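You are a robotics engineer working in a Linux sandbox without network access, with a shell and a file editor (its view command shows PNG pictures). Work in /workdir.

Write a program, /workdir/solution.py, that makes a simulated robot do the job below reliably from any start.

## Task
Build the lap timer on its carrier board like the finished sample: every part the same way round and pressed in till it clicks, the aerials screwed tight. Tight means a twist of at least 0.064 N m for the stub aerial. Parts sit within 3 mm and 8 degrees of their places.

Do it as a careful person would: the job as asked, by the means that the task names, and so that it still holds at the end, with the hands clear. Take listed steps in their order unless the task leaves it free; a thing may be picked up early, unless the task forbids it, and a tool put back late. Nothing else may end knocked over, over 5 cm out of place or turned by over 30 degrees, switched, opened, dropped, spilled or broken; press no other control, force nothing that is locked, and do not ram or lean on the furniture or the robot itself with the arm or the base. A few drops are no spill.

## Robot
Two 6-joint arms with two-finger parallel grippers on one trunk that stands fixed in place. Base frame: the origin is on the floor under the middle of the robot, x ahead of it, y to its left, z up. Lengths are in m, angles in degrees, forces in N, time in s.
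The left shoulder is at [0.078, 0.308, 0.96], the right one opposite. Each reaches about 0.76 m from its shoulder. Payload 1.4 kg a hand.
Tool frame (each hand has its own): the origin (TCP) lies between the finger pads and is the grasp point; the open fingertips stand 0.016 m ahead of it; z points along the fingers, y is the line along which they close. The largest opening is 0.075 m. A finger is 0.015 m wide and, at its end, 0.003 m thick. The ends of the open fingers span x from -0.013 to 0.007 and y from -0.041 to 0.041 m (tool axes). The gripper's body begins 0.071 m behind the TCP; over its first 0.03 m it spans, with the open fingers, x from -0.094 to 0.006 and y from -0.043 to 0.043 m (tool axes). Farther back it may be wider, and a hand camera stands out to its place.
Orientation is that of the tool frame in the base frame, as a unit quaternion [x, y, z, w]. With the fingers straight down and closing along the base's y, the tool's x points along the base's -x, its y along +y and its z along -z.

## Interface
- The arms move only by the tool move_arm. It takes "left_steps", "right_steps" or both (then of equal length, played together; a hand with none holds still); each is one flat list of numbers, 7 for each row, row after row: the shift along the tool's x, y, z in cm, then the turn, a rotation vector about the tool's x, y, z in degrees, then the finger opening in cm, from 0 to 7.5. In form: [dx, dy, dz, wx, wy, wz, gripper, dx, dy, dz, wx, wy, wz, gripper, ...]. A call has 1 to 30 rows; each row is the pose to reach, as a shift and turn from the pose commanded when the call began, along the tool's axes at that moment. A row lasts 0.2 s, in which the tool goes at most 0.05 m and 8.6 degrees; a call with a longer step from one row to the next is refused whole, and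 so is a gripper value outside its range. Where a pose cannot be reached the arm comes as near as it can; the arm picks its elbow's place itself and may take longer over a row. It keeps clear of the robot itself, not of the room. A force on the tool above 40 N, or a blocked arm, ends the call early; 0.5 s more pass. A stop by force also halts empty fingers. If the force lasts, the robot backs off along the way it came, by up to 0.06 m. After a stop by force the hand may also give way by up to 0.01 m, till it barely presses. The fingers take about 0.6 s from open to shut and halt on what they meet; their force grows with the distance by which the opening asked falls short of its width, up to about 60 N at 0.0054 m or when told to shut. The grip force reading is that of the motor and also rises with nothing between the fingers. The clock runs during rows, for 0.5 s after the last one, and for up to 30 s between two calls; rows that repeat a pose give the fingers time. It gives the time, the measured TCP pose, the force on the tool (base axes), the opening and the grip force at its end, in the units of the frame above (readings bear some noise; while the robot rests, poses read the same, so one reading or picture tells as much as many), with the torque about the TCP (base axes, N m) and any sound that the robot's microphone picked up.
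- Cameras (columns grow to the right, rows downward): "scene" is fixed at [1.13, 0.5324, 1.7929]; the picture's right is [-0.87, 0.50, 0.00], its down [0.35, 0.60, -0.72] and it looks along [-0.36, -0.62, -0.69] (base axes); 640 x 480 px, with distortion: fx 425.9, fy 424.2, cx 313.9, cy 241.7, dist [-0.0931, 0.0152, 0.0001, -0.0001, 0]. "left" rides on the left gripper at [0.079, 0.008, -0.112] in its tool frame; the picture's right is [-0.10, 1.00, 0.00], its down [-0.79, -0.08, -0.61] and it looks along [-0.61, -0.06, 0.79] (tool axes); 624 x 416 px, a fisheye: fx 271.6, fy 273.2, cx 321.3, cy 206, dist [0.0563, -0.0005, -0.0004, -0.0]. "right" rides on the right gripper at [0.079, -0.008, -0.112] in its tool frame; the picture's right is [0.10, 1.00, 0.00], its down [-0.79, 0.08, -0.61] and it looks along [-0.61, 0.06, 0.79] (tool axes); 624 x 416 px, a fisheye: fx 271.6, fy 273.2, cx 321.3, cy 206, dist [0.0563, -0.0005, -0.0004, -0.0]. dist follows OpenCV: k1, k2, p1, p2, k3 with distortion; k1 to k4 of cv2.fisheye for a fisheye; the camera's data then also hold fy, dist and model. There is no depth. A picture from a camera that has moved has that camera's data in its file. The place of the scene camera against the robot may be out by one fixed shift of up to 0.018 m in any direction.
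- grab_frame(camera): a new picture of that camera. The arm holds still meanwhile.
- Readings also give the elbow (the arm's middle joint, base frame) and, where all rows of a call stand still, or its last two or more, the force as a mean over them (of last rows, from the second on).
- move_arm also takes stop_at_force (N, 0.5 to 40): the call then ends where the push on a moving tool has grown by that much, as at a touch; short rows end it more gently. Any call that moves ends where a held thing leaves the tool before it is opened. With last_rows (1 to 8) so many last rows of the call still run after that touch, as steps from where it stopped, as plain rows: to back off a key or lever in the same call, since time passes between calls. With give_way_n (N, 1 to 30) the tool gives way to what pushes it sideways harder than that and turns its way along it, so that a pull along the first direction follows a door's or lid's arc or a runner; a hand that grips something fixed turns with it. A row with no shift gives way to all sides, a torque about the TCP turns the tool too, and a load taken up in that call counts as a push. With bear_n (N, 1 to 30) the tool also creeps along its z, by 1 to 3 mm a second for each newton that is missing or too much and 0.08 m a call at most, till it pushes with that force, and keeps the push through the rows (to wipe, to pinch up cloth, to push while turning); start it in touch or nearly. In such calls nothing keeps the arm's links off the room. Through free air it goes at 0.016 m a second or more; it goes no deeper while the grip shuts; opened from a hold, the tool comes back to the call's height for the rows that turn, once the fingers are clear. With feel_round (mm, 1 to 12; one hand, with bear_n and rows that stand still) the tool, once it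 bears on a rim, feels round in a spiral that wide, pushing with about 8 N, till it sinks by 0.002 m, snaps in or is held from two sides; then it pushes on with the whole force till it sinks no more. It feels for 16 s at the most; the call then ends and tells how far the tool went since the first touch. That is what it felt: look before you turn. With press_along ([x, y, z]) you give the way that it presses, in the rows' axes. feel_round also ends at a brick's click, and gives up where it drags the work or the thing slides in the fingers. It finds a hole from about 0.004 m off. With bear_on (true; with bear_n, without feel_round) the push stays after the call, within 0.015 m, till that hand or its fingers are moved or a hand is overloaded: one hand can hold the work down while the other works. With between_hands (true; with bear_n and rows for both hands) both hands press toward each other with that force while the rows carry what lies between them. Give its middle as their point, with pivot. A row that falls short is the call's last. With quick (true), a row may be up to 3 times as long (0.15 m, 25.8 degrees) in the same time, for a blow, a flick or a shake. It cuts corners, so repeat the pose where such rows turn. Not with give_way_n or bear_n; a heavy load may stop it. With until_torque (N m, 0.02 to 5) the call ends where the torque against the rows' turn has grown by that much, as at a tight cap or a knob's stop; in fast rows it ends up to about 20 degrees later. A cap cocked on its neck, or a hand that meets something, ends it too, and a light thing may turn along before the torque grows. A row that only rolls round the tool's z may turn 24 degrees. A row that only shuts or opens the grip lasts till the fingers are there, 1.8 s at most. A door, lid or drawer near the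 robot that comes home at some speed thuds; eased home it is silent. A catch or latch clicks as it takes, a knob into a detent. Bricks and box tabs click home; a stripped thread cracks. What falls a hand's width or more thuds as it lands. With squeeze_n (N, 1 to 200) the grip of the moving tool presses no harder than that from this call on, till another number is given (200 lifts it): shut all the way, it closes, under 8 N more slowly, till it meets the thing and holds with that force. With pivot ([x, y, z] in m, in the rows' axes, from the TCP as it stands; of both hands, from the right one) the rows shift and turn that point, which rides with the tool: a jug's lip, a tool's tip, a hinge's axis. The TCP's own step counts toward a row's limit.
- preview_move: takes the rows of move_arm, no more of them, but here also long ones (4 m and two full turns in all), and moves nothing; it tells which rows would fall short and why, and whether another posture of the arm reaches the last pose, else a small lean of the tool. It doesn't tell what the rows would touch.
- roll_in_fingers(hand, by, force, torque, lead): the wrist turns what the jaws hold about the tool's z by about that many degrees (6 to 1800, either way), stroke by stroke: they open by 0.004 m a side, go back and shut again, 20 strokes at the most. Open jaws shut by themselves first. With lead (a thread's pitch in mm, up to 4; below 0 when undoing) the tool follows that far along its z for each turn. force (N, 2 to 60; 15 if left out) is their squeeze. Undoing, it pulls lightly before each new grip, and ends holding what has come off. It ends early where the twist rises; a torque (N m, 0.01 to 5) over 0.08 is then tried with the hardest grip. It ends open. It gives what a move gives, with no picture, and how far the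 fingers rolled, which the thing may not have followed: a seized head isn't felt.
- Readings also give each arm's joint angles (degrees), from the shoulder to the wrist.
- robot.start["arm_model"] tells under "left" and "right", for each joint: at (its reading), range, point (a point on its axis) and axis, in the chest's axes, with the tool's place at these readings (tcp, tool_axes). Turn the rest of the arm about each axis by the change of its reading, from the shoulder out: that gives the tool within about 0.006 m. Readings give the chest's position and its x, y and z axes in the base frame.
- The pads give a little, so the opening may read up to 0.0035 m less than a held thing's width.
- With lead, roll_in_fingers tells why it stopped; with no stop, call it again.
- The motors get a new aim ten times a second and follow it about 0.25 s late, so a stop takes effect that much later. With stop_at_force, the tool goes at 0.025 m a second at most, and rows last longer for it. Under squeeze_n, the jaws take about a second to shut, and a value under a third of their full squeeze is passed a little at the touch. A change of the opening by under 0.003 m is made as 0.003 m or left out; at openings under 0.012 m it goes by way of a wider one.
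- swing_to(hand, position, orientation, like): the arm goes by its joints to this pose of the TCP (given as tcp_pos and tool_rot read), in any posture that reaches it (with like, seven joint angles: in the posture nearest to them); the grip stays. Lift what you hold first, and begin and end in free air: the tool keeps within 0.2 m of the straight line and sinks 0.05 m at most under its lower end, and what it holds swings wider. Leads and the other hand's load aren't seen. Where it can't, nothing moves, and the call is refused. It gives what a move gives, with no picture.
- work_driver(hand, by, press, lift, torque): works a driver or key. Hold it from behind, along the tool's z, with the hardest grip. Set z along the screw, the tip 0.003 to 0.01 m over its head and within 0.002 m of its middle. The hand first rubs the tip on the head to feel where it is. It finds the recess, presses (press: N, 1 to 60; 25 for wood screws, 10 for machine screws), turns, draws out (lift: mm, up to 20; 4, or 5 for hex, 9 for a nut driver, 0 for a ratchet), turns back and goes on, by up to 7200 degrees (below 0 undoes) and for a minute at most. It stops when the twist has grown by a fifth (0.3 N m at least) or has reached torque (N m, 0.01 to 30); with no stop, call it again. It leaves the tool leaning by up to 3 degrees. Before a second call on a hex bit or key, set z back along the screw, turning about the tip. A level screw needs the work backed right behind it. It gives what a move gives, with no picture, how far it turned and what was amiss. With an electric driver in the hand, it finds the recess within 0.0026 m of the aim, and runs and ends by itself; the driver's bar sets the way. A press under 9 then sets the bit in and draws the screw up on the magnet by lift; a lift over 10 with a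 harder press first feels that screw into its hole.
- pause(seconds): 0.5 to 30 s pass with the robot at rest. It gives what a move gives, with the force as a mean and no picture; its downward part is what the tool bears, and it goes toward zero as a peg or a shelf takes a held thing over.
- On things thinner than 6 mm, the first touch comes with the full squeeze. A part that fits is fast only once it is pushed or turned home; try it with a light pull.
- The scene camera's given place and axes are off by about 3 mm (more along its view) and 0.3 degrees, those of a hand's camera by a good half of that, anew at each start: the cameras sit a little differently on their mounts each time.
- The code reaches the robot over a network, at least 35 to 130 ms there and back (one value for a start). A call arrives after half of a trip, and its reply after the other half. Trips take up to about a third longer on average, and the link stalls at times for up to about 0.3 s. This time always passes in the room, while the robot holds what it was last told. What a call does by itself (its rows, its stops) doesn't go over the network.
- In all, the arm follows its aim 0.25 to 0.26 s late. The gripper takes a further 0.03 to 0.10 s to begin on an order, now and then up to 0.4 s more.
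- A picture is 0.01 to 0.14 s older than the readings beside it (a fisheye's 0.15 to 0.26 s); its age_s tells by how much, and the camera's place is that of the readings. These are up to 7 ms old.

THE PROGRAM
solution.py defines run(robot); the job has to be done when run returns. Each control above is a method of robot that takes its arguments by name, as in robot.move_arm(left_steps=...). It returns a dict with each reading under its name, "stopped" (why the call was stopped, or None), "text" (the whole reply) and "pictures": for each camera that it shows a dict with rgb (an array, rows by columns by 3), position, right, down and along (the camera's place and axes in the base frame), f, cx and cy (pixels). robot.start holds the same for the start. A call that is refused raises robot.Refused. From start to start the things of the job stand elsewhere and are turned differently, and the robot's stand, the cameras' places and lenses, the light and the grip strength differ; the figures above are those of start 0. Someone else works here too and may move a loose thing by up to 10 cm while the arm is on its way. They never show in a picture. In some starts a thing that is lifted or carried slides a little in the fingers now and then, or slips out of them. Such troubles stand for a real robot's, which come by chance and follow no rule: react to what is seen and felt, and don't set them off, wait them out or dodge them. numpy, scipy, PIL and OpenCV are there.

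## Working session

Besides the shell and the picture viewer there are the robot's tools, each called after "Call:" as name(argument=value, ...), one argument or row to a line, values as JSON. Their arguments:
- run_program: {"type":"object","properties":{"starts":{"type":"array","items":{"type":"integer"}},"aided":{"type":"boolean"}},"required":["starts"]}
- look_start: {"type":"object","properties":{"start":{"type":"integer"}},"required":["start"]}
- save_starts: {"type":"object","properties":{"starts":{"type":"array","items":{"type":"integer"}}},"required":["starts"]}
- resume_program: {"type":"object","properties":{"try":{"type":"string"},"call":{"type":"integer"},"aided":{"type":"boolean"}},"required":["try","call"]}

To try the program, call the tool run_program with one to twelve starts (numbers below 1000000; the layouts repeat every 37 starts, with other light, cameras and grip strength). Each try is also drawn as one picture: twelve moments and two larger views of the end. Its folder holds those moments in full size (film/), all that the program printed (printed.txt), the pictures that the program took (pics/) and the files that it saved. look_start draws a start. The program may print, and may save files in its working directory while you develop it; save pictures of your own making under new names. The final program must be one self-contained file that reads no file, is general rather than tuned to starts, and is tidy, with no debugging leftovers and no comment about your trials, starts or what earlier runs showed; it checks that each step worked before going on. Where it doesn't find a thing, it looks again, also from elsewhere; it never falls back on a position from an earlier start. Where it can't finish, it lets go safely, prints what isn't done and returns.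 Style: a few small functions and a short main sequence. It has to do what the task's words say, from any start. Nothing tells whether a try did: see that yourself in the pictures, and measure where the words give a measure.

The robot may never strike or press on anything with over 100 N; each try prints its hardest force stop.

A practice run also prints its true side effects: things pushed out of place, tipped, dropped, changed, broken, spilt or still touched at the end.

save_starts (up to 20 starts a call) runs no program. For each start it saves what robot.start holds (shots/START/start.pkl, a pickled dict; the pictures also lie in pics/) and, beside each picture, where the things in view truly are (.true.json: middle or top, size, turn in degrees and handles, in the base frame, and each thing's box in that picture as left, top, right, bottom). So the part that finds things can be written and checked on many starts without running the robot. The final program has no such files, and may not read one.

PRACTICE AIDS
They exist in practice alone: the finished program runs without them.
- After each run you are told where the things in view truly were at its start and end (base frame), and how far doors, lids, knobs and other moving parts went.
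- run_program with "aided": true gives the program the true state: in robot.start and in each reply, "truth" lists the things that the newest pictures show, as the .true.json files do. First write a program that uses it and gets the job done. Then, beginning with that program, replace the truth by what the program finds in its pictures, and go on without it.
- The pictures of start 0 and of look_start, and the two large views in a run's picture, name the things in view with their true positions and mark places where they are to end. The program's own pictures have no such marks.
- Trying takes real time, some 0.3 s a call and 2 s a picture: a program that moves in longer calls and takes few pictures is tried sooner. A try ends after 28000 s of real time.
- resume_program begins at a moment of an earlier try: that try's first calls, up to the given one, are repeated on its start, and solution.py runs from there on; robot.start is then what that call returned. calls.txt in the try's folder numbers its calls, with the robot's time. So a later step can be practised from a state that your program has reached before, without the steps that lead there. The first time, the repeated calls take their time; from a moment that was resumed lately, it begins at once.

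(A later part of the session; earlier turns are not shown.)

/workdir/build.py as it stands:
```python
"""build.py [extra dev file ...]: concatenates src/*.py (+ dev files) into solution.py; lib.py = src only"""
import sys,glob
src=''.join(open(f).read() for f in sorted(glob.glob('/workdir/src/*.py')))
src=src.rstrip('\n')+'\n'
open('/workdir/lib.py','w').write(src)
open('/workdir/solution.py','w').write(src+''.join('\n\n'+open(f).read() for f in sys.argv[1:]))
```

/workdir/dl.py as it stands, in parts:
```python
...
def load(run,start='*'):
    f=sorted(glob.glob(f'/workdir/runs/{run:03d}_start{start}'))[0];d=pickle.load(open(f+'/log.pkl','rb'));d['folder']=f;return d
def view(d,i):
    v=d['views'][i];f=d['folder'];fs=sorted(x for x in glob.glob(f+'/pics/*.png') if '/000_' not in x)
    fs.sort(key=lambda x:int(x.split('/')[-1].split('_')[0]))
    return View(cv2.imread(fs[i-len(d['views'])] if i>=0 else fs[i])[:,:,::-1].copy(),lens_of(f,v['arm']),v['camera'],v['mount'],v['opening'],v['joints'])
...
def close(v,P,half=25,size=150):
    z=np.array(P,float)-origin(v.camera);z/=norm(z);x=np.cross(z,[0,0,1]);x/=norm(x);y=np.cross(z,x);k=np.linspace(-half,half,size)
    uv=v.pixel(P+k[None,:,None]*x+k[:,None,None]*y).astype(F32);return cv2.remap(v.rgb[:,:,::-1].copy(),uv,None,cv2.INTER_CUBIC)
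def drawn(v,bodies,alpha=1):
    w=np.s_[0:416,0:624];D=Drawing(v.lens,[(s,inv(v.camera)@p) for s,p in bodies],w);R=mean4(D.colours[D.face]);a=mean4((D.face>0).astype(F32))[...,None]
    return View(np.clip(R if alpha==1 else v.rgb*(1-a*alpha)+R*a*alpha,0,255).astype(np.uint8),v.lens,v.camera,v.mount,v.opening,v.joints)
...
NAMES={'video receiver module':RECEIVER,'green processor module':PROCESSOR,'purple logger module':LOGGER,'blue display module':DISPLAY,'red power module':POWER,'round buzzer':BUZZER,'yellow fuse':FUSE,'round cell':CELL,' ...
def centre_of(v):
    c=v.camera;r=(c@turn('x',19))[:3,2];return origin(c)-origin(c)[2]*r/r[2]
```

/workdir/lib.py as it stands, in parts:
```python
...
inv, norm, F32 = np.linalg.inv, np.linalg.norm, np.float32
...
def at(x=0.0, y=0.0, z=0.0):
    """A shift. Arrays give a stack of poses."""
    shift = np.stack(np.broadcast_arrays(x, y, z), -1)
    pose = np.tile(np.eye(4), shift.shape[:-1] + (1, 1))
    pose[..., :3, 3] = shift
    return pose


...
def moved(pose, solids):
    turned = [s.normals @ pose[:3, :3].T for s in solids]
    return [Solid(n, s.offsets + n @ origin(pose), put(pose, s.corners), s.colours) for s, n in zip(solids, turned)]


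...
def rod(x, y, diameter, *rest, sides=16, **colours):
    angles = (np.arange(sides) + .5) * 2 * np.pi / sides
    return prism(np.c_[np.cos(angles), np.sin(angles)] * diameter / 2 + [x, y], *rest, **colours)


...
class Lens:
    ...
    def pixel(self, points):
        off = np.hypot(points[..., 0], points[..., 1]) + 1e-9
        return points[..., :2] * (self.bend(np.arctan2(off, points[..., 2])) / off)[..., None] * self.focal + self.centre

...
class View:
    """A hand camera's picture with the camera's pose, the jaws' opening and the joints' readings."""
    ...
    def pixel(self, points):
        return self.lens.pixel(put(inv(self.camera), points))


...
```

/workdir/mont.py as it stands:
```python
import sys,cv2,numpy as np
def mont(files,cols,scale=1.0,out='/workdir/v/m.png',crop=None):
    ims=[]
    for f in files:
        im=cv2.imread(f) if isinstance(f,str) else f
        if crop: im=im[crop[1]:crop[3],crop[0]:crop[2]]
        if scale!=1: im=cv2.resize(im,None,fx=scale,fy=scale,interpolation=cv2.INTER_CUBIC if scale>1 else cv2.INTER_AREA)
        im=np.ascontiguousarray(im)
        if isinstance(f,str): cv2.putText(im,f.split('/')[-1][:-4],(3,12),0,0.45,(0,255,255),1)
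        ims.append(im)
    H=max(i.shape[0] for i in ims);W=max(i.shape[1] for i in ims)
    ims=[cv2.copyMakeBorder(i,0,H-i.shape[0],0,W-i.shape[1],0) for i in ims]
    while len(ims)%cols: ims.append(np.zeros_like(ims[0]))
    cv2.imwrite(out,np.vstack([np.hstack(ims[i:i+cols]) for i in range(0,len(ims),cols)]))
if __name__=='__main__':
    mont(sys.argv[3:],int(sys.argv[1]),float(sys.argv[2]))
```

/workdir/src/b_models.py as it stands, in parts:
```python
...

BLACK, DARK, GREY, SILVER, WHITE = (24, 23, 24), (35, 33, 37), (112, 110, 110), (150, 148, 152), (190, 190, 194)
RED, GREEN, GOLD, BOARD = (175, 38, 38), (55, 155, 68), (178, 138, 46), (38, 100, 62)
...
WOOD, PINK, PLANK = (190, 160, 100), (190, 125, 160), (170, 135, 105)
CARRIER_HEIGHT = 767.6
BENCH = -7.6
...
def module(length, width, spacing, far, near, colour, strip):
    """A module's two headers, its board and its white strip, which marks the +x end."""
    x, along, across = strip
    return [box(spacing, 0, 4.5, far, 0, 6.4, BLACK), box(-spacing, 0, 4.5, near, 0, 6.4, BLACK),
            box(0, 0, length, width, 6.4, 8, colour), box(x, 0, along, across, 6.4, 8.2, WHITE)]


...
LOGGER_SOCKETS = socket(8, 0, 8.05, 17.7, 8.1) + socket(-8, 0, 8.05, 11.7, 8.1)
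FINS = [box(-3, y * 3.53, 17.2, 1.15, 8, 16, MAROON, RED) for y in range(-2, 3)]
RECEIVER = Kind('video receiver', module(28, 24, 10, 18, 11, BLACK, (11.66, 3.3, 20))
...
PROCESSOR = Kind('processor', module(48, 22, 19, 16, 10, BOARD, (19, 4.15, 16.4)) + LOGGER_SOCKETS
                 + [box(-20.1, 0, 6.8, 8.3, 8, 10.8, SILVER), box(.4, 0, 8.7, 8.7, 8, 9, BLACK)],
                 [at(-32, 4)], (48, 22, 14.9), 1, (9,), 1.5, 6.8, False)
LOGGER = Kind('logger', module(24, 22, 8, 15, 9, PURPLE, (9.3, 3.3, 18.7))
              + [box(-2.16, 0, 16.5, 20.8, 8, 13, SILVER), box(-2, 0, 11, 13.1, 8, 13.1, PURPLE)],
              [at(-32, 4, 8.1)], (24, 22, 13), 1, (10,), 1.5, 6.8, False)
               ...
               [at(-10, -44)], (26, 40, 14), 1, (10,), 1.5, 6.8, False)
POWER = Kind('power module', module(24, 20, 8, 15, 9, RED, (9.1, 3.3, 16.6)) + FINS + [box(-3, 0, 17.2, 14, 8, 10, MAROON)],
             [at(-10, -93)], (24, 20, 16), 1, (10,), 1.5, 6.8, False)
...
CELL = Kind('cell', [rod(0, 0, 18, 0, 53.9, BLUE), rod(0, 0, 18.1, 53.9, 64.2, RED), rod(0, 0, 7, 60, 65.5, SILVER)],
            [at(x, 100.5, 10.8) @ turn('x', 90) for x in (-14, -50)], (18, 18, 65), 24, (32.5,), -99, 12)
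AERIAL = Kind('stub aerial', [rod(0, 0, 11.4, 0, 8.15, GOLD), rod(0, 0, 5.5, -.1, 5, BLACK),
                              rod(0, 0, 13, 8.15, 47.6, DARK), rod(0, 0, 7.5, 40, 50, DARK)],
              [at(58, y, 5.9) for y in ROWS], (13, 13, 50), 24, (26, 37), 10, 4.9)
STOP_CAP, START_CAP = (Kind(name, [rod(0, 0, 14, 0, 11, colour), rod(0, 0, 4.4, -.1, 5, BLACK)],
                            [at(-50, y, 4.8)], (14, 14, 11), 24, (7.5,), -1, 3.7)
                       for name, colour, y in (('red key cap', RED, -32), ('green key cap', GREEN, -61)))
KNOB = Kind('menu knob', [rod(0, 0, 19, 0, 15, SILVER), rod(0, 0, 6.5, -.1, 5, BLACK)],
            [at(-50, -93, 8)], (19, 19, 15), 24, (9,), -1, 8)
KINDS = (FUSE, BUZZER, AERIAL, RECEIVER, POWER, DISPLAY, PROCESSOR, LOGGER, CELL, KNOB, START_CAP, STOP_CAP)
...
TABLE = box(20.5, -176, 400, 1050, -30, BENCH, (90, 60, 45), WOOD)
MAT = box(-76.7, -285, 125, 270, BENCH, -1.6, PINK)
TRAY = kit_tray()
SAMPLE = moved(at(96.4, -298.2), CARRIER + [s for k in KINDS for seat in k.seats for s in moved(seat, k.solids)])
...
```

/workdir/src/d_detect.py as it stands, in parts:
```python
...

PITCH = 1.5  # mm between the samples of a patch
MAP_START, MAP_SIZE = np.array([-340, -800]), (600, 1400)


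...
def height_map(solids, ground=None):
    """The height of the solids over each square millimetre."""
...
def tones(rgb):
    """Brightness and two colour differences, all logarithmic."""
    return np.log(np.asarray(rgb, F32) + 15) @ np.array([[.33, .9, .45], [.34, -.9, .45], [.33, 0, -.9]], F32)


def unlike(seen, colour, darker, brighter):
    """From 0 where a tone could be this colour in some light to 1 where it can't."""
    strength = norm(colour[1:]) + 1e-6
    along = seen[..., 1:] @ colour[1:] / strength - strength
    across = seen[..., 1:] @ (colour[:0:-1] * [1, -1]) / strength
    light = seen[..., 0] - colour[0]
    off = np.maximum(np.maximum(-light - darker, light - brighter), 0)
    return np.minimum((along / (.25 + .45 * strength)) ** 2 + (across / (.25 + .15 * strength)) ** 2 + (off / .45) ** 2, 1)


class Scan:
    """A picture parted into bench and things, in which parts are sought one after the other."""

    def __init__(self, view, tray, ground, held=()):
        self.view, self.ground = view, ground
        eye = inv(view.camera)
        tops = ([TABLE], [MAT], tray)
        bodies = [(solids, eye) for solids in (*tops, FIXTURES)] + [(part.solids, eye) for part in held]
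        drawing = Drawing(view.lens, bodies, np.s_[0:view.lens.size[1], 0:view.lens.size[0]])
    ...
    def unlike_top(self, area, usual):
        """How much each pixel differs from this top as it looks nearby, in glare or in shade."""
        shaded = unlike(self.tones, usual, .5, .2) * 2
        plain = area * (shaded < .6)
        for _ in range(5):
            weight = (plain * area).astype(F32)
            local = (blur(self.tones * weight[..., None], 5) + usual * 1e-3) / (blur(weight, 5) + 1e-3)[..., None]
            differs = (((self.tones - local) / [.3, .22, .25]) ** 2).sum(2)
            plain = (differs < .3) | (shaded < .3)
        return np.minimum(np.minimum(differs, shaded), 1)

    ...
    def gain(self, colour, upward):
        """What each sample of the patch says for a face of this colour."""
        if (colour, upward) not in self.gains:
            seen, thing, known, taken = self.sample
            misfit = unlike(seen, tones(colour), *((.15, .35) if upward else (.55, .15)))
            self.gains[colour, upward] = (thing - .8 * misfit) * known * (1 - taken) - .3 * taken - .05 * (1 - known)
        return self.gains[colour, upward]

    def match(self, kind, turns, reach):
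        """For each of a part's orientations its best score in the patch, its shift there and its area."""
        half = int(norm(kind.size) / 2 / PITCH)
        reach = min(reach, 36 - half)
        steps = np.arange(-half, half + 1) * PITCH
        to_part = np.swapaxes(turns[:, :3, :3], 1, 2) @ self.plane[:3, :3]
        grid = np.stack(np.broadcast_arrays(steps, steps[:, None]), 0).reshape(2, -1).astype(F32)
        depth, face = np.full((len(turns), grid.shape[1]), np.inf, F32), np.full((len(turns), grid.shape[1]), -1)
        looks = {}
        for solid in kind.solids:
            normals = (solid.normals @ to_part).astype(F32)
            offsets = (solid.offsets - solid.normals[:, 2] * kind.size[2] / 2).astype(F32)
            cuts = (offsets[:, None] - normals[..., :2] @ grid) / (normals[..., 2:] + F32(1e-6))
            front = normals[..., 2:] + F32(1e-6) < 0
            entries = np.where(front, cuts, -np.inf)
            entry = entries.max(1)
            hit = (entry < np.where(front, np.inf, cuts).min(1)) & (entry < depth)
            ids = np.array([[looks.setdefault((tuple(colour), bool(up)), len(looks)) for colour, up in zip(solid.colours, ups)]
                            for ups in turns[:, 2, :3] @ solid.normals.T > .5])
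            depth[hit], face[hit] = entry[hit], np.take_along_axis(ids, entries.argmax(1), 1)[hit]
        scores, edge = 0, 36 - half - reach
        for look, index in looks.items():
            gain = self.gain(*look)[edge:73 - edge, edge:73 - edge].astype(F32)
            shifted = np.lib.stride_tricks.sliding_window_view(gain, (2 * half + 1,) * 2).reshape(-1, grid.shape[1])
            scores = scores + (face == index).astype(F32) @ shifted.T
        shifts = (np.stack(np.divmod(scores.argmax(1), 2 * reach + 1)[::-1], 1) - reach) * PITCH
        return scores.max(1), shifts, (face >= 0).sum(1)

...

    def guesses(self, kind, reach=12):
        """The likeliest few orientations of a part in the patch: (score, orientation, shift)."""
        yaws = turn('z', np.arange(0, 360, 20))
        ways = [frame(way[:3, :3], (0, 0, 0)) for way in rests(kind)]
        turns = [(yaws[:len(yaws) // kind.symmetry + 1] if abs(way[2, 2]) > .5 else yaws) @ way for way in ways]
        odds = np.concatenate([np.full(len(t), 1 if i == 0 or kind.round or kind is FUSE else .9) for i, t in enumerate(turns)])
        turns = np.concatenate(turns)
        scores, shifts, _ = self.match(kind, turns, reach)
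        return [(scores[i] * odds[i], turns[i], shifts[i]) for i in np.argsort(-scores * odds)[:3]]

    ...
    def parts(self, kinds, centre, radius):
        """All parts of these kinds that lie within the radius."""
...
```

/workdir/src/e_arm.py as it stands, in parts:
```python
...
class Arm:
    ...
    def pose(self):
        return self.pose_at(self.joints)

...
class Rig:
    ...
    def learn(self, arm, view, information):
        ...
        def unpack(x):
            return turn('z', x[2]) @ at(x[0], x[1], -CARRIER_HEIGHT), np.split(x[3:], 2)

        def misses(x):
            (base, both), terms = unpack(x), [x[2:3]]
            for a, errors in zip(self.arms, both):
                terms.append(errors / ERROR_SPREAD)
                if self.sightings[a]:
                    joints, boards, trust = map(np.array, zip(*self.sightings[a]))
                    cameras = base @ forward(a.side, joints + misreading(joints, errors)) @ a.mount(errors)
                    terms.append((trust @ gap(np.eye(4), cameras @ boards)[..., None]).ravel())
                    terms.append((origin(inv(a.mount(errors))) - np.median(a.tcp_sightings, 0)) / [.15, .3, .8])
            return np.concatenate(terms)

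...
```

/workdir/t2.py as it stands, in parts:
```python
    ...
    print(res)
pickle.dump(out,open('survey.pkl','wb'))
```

```bash
cd /workdir; python - <<'E'
s=open('src/b_models.py').read()
a=s.index("BLACK, DARK, GREY");b=s.index("CARRIER_HEIGHT")
s=s[:a]+'''BLACK, DARK, GREY, SILVER, WHITE = (28, 28, 30), (38, 36, 38), (120, 120, 120), (180, 180, 182), (195, 195, 196)
RED, GREEN, GOLD, BOARD = (190, 48, 42), (70, 180, 86), (165, 130, 52), (42, 92, 60)
ORANGE, YELLOW, BRICK, MAROON = (204, 106, 55), (182, 150, 38), (135, 38, 30), (95, 16, 14)
PURPLE, NAVY, BLUE, STEEL = (88, 52, 135), (28, 52, 115), (66, 132, 175), (138, 136, 142)
WOOD, PINK, PLANK = (183, 155, 106), (197, 140, 158), (173, 149, 116)
'''+s[b:]
s=s.replace("8, 16, MAROON, RED)","8, 16, MAROON, BRICK)").replace("module(24, 20, 8, 15, 9, RED,","module(24, 20, 8, 15, 9, BRICK,").replace("20.8, 8, 13, SILVER)","20.8, 8, 13, STEEL)").replace("8, 10.8, SILVER)","8, 10.8, STEEL)").replace("[rod(0, 0, 19, 0, 15, SILVER)","[rod(0, 0, 19, 0, 15, SILVER, (210, 210, 208))")
open('src/b_models.py','w').write(s)
s=open('src/d_detect.py').read()
s=s.replace("""def unlike(seen, colour, darker, brighter):
    \"\"\"From 0 where a tone could be this colour in some light to 1 where it can't.\"\"\"""","""def unlike(seen, colour, darker, brighter):
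    \"\"\"Under 1 where a tone could be this colour in some light.\"\"\"""")
s=s.replace("return np.minimum((along / (.25 + .45 * strength)) ** 2 + (across / (.25 + .15 * strength)) ** 2 + (off / .45) ** 2, 1)","return (along / (.25 + .45 * strength)) ** 2 + (across / (.25 + .15 * strength)) ** 2 + (off / .45) ** 2")
s=s.replace("shaded = unlike(self.tones, usual, .5, .2) * 2","shaded = unlike(self.tones, usual, .5, .2) * 4")
s=s.replace("[.3, .22, .25]","[.28, .16, .2]")
s=s.replace("misfit = unlike(seen, tones(colour), *((.15, .35) if upward else (.55, .15)))","misfit = np.minimum(unlike(seen, tones(np.multiply(colour, 1 if upward else SIDE_LIGHT)), .2, .2), 1)")
s=s.replace("PITCH = 1.5  # mm between the samples of a patch\n","PITCH = 1.5  # mm between the samples of a patch\nSIDE_LIGHT = (.72, .66, .6)\n")
open('src/d_detect.py','w').write(s)
s=open('src/e_arm.py').read()
s=s.replace("terms = unpack(x), [x[2:3]]","terms = unpack(x), [x[2:3] / .25]")
open('src/e_arm.py','w').write(s)
E
python build.py; cat > ev.py <<'E'
from dl import *
from multiprocessing import Pool
G=height_map([TABLE,MAT,TRAY[0]]);K={k.name:k for k in KINDS}
TB={1:(501.4,-.2),2:(451.5,-51),5:(503,149),14:(652,49.6),21:(551,.3),34:(604.7,-52.5)}
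def one(x):
    st,i,cam,mount,_=x;d=load(21,st);v=view(d,i);v.camera=cam;S=Scan(v,TRAY,G);c=centre_of(v);P=S.parts(KINDS,c,140)
    T=[(NAMES[t['name']],np.multiply(t['centre'],1e3)-[*TB[st],767.6],t) for t in d['views'][i]['truth'] if t['name'] in NAMES]
    out=[];used=set()
    for k,m,t in T:
        q=[p for p in P if norm(p.middle-m)<16];px=v.pixel(m+np.array([[a,b,0] for a in(-14,14) for b in(-14,14)])).astype(int)
        vis=(px>=0).all() and (px<[624,416]).all() and v.clear[px[:,1],px[:,0]].all()
        q.sort(key=lambda p:norm(p.middle-m))
        if q:
            p=q[0];used.add(p);tilt=np.degrees(np.arccos(np.clip(p.pose[2,2],-1,1)))
            if p.kind is not k: r='kind:'+p.kind.name
            elif k is not CELL and min(abs(tilt-t['tilt']),abs(180-tilt-t['tilt']) if t['tilt']==90 else 999)>25: r=f"tilt {tilt:.0f} vs {t['tilt']}"
            elif k.symmetry==1 and t['tilt']<45 and abs((np.degrees(np.arctan2(p.pose[1,0],p.pose[0,0]))-t['yaw']-90+180)%360-180)>15: r='yaw'
            else: r='ok'
            out.append((st,i,k.name,r,vis,p.quality,close(v,m,35,110),close(drawn(v,[(p.kind.solids,p.pose)]),m,35,110) if r!='ok' else None))
        elif vis and norm((m-c)[:2])<120: out.append((st,i,k.name,'miss',vis,0,close(v,m,35,110),close(View(np.uint8(np.dstack([S.thing*255]*3)),v.lens,v.camera,v.mount,v.opening,v.joints),m,35,110)))
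    for p in P:
        if p not in used and not(p.kind in(STOP_CAP,START_CAP,KNOB,AERIAL) and len(d['views'][i]['truth'])>=16 and p.quality>.5): out.append((st,i,p.kind.name,'extra',True,p.quality,close(v,p.middle,35,110),close(drawn(v,[(p.kind.solids,p.pose)]),p.middle,35,110)))
    return out
if __name__=='__main__':
    R=sum(Pool(2).map(one,pickle.load(open('survey.pkl','rb')),1),[]);ims=[]
    for k in KINDS:
        q=[r[5] for r in R if r[2]==k.name and r[3]=='ok' and r[4]];print(k.name[:8],len(q),np.percentile(q,[0,10,50]) if q else '',end='; ')
    for r in R:
        if r[3]!='ok':
            im=np.vstack(r[6:8]);cv2.putText(im,f'{r[0]}.{r[1]} {r[2][:7]}',(1,10),0,.38,(255,0,0),1);cv2.putText(im,f'{r[3][:12]} {r[5]:.2f}',(1,120),0,.38,(0,0,255),1);ims.append(im)
    print(len(ims));mont(ims[:52],13)
E
time python ev.py
```

```text
Still running in the background as job /tmp/bash_jobs.1000/a4ff033c8f81 (pid 3576).
```

View /workdir/v/m.png

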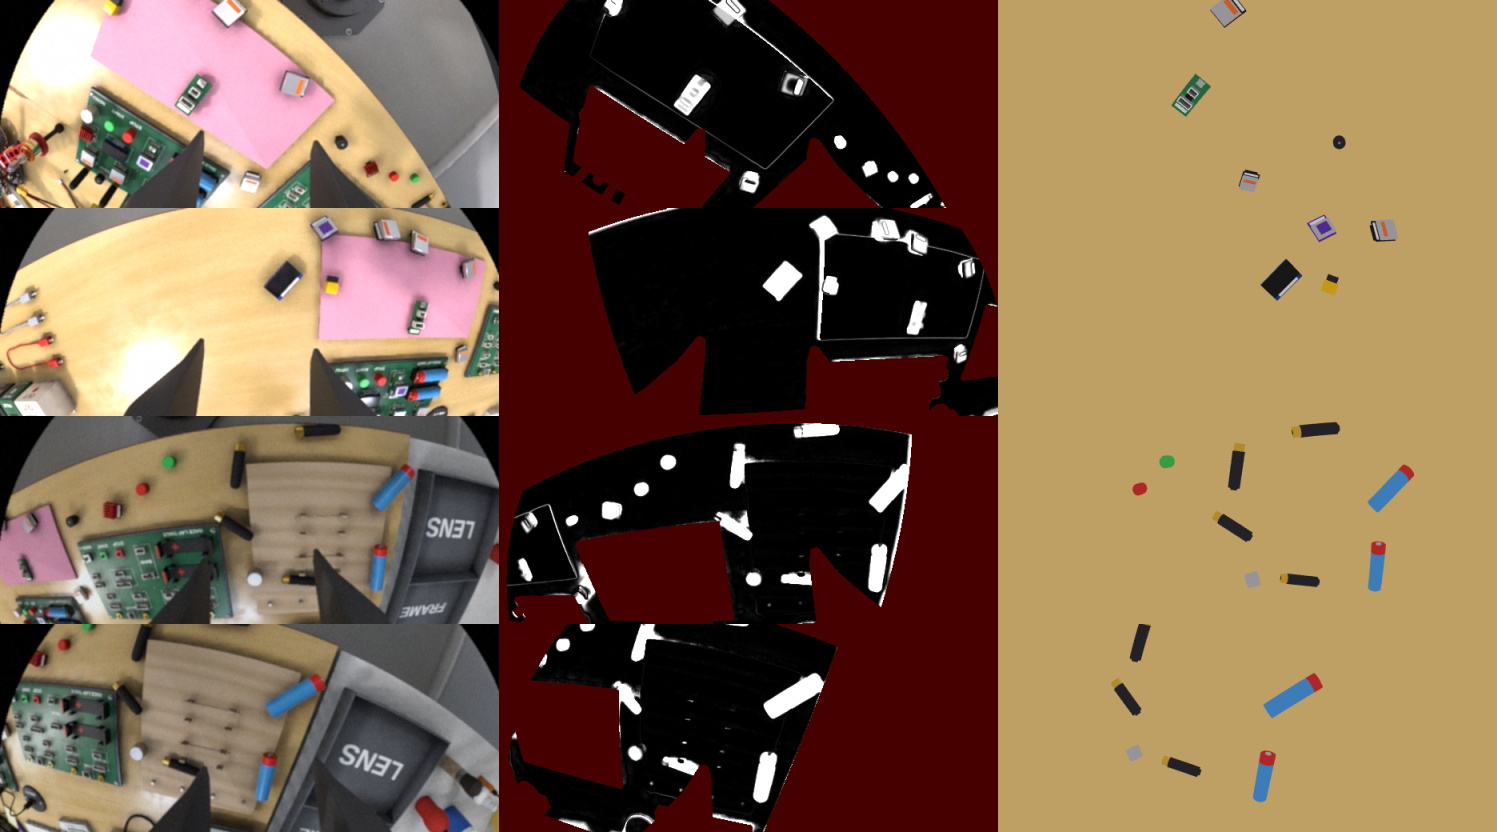

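```bash
cd /workdir; top -bn1 | head -12; kill -- -$(cat /tmp/bash_jobs.1000/a4ff033c8f81/pid); export OMP_NUM_THREADS=1 OPENBLAS_NUM_THREADS=1; cat > t5.py <<'E'
import ev,pickle,cProfile,pstats
x=pickle.load(open('survey.pkl','rb'))[8]
cProfile.run('r=ev.one(x)','/tmp/p');pstats.Stats('/tmp/p').sort_stats('tottime').print_stats(6)
E
timeout 100 python t5.py | tail -14 | cut -c1-150; env | grep -i thread
```

```text
top - 11:51:06 up  2:27,  0 users,  load average: 3.71, 3.38, 2.05
Tasks: 85 total, 3 running, 82 sleep, 0 d-sleep, 0 stopped, 0 zombie
%Cpu(s): 95.3 us,  2.3 sy,  0.0 ni,  0.0 id,  0.0 wa,  0.0 hi,  0.0 si,  2.3 st 
MiB Mem :   3984.7 total,   3031.5 free,    819.2 used,    355.0 buff/cache     
MiB Swap:      0.0 total,      0.0 free,      0.0 used.   3165.6 avail Mem 

  PID USER      PR  NI    VIRT    RES    SHR S  %CPU  %MEM     TIME+ COMMAND
 3584 agent     20   0  705512 279088  22724 R  94.9   6.8   9:46.09 python3.13
 3585 agent     20   0  686896 260584  22704 R  90.2   6.4   9:43.02 python3.13
 1651 root      20   0       0      0      0 I   4.7   0.0   0:19.22 kdamond.0
    1 root      10 -10   65884  13436   9976 S   0.0   0.3   0:24.09 process_a+
    2 root      20   0       0      0      0 S   0.0   0.0   0:00.00 kthreadd
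         1603018 function calls (1603008 primitive calls) in 8.400 seconds

   Ordered by: internal time
   List reduced from 370 to 6 due to restriction <6>

   ncalls  tottime  percall  cumtime  percall filename:lineno(function)
      301    4.192    0.014    7.429    0.025 /workdir/lib.py:630(match)
     1778    1.494    0.001    1.494    0.001 {method 'argmax' of 'numpy.ndarray' objects}
     7572    0.539    0.000    0.539    0.000 {method 'reduce' of 'numpy.ufunc' objects}
     5391    0.253    0.000    0.253    0.000 {method 'reshape' of 'numpy.ndarray' objects}
   654948    0.174    0.000    0.174    0.000 {method 'setdefault' of 'dict' objects}


OPENBLAS_NUM_THREADS=1
OMP_NUM_THREADS=1
```

```bash
cd /workdir; export OMP_NUM_THREADS=1 OPENBLAS_NUM_THREADS=1; python - <<'E'
s=open('src/d_detect.py').read()
a=s.index("        to_part = np.swapaxes");b=s.index("        scores, edge = 0")
s=s[:a]+'''        face, looks = outlines(kind, turns, self.plane, steps)
'''+s[b:]
s=s.replace("""        for look, index in looks.items():
            gain = self.gain(*look)[edge:73 - edge, edge:73 - edge].astype(F32)
            shifted = np.lib.stride_tricks.sliding_window_view(gain, (2 * half + 1,) * 2).reshape(-1, grid.shape[1])
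            scores = scores + (face == index).astype(F32) @ shifted.T
""","""        for index in np.unique(face)[1:]:
            gain = self.gain(looks[index // 2], index % 2)[edge:73 - edge, edge:73 - edge].astype(F32)
            used = (face == index).any(0)
            shifted = np.lib.stride_tricks.sliding_window_view(gain, (2 * reach + 1,) * 2)[used]
            scores = scores + (face[:, used] == index).astype(F32) @ shifted.reshape(len(shifted), -1)
""").replace("(face >= 0).sum(1)","(face >= 0).sum((1, 2))")
s=s.replace("class Scan:",'''def outlines(kind, turns, plane, steps):
    """A part in each orientation as seen square to a plane: twice the colour's number, plus one if it faces up."""
    to_part = (np.swapaxes(turns[:, :3, :3], 1, 2) @ plane[:3, :3]).astype(F32)
    grid = np.stack(np.broadcast_arrays(steps, steps[:, None], 1), -1).astype(F32)
    shape = (len(turns), len(steps), len(steps))
    depth, face, colours = np.full(shape, np.inf, F32), np.full(shape, -1, np.int8), {}
    for solid in moved(at(z=-kind.size[2] / 2), kind.solids):
        outline = solid.corners @ to_part[..., :2]
        inside = (steps >= outline.min(1)[..., None]) & (steps <= outline.max(1)[..., None])
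        which, row, column = np.nonzero(inside[:, 1, :, None] & inside[:, 0, None])
        normals = (solid.normals @ to_part + 1e-6).astype(F32).T
        slope = normals[2][:, which]
        cuts = (solid.offsets.astype(F32)[:, None] - normals[0][:, which] * grid[row, column, 0]
                - normals[1][:, which] * grid[row, column, 1]) / slope
        entries = np.where(slope < 0, cuts, -np.inf)
        entry = entries.max(0)
        hit = (entry < np.where(slope < 0, np.inf, cuts).min(0)) & (entry < depth[which, row, column])
        numbers = [2 * colours.setdefault(tuple(colour), len(colours)) for colour in solid.colours]
        looks, place = numbers + (turns[:, 2, :3] @ solid.normals.T > .5), (which[hit], row[hit], column[hit])
        depth[place], face[place] = entry[hit], looks[which[hit], entries[:, hit].argmax(0)]
    return face, list(colours)


class Scan:''')
s=s.replace("def guesses(self, kind, reach=12):","def guesses(self, kind):").replace("self.match(kind, turns, reach)\n        return [","self.match(kind, turns, 12 if max(kind.size) > 30 else 8)\n        return [")
open('src/d_detect.py','w').write(s)
E
python build.py; timeout 100 python t5.py | tail -12 | cut -c1-150; time timeout 500 python ev.py
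```

```text
   Ordered by: internal time
   List reduced from 368 to 6 due to restriction <6>

   ncalls  tottime  percall  cumtime  percall filename:lineno(function)
      301    1.519    0.005    2.974    0.010 /workdir/lib.py:574(outlines)
    11921    1.206    0.000    1.206    0.000 {method 'reduce' of 'numpy.ufunc' objects}
      301    0.673    0.002    4.087    0.014 /workdir/lib.py:653(match)
     1809    0.266    0.000    0.266    0.000 {method 'nonzero' of 'numpy.ndarray' objects}
       50    0.156    0.003    0.156    0.003 {GaussianBlur}
        1    0.134    0.134    0.179    0.179 /workdir/lib.py:286(ray)


fuse 17 [0.39 0.49 0.6 ]; buzzer 20 [0.38 0.47 0.55]; stub aer 70 [0.45 0.6  0.7 ]; video re 45 [0.49 0.54 0.63]; power mo 12 [0.57 0.6  0.66]; display 16 [0.44 0.57 0.67]; processo 13 [0.48 0.51 0.58]; logger 11 [0.6  0.62 0.68]; cell 42 [0.48 0.71 0.8 ]; menu kno 0 ; green ke 2 [0.81 0.81 0.84]; red key  1 [0.79 0.79 0.79]; 37
real	1m48.425s
user	3m30.584s
sys	0m1.348s
```

View /workdir/v/m.png

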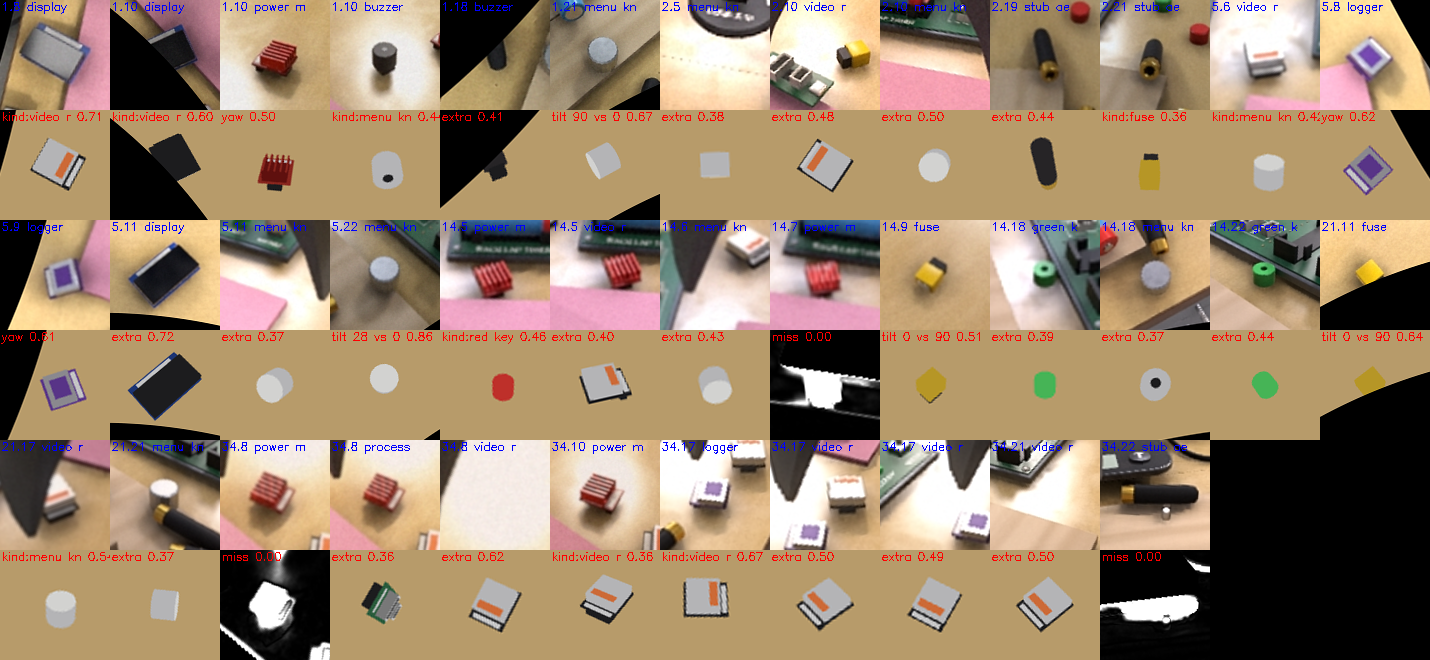

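```bash
cd /workdir; export OMP_NUM_THREADS=1 OPENBLAS_NUM_THREADS=1; python - <<'E'
from dl import *
seen={}
ims=[]
for st in (1,2,5,14,21,34):
    d=load(21,st)
    for i,x in enumerate(d['views']):
        for t in x['truth']:
            if 'cap' in t['name'] or 'knob' in t['name'] or 'holder' in t['name']: seen[st,t['name'],'holder' in t['name'] and t['centre'][0]]=(t['size'],t['tilt'],t['foot_top_z'])
print(seen)
S={(s,i):c for s,i,c,*_ in pickle.load(open('survey.pkl','rb'))}
for st,i in ((5,5),(14,5),(34,5),(21,8),(2,11),(34,11)):
    v=view(load(21,st),i);v.camera=S[st,i];P=[96.4-50,-298.2-63,10]
    ims.append(np.vstack([close(v,P,50,240),close(drawn(v,[(SAMPLE,np.eye(4))]),P,50,240)]))
mont(ims,6)
E
```

```text
{(1, 'green key cap', False): ([0.015, 0.015, 0.011], 0, [0.76, 0.771]), (1, 'red key cap', False): ([0.015, 0.015, 0.011], 0, [0.76, 0.771]), (1, 'menu knob', False): ([0.02, 0.02, 0.016], 0, [0.77, 0.786]), (1, 'cell holder', 0.474): ([0.17, 0.205, 0.021], 0, [0.76, 0.781]), (2, 'red key cap', False): ([0.015, 0.015, 0.011], 0, [0.76, 0.771]), (2, 'green key cap', False): ([0.015, 0.015, 0.011], 0, [0.76, 0.771]), (2, 'menu knob', False): ([0.02, 0.02, 0.016], 0, [0.77, 0.786]), (5, 'red key cap', False): ([0.015, 0.015, 0.011], 0, [0.76, 0.771]), (5, 'menu knob', False): ([0.02, 0.02, 0.016], 0, [0.77, 0.786]), (21, 'green key cap', False): ([0.015, 0.015, 0.011], 0, [0.77, 0.781]), (21, 'red key cap', False): ([0.015, 0.015, 0.011], 0, [0.76, 0.771]), (34, 'red key cap', False): ([0.015, 0.015, 0.011], 0, [0.76, 0.771]), (34, 'green key cap', False): ([0.015, 0.015, 0.011], 0, [0.76, 0.771]), (34, 'menu knob', False): ([0.02, 0.02, 0.016], 0, [0.76, 0.776]), (34, 'cell holder', 0.565): ([0.17, 0.205, 0.021], 0, [0.76, 0.781])}
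```

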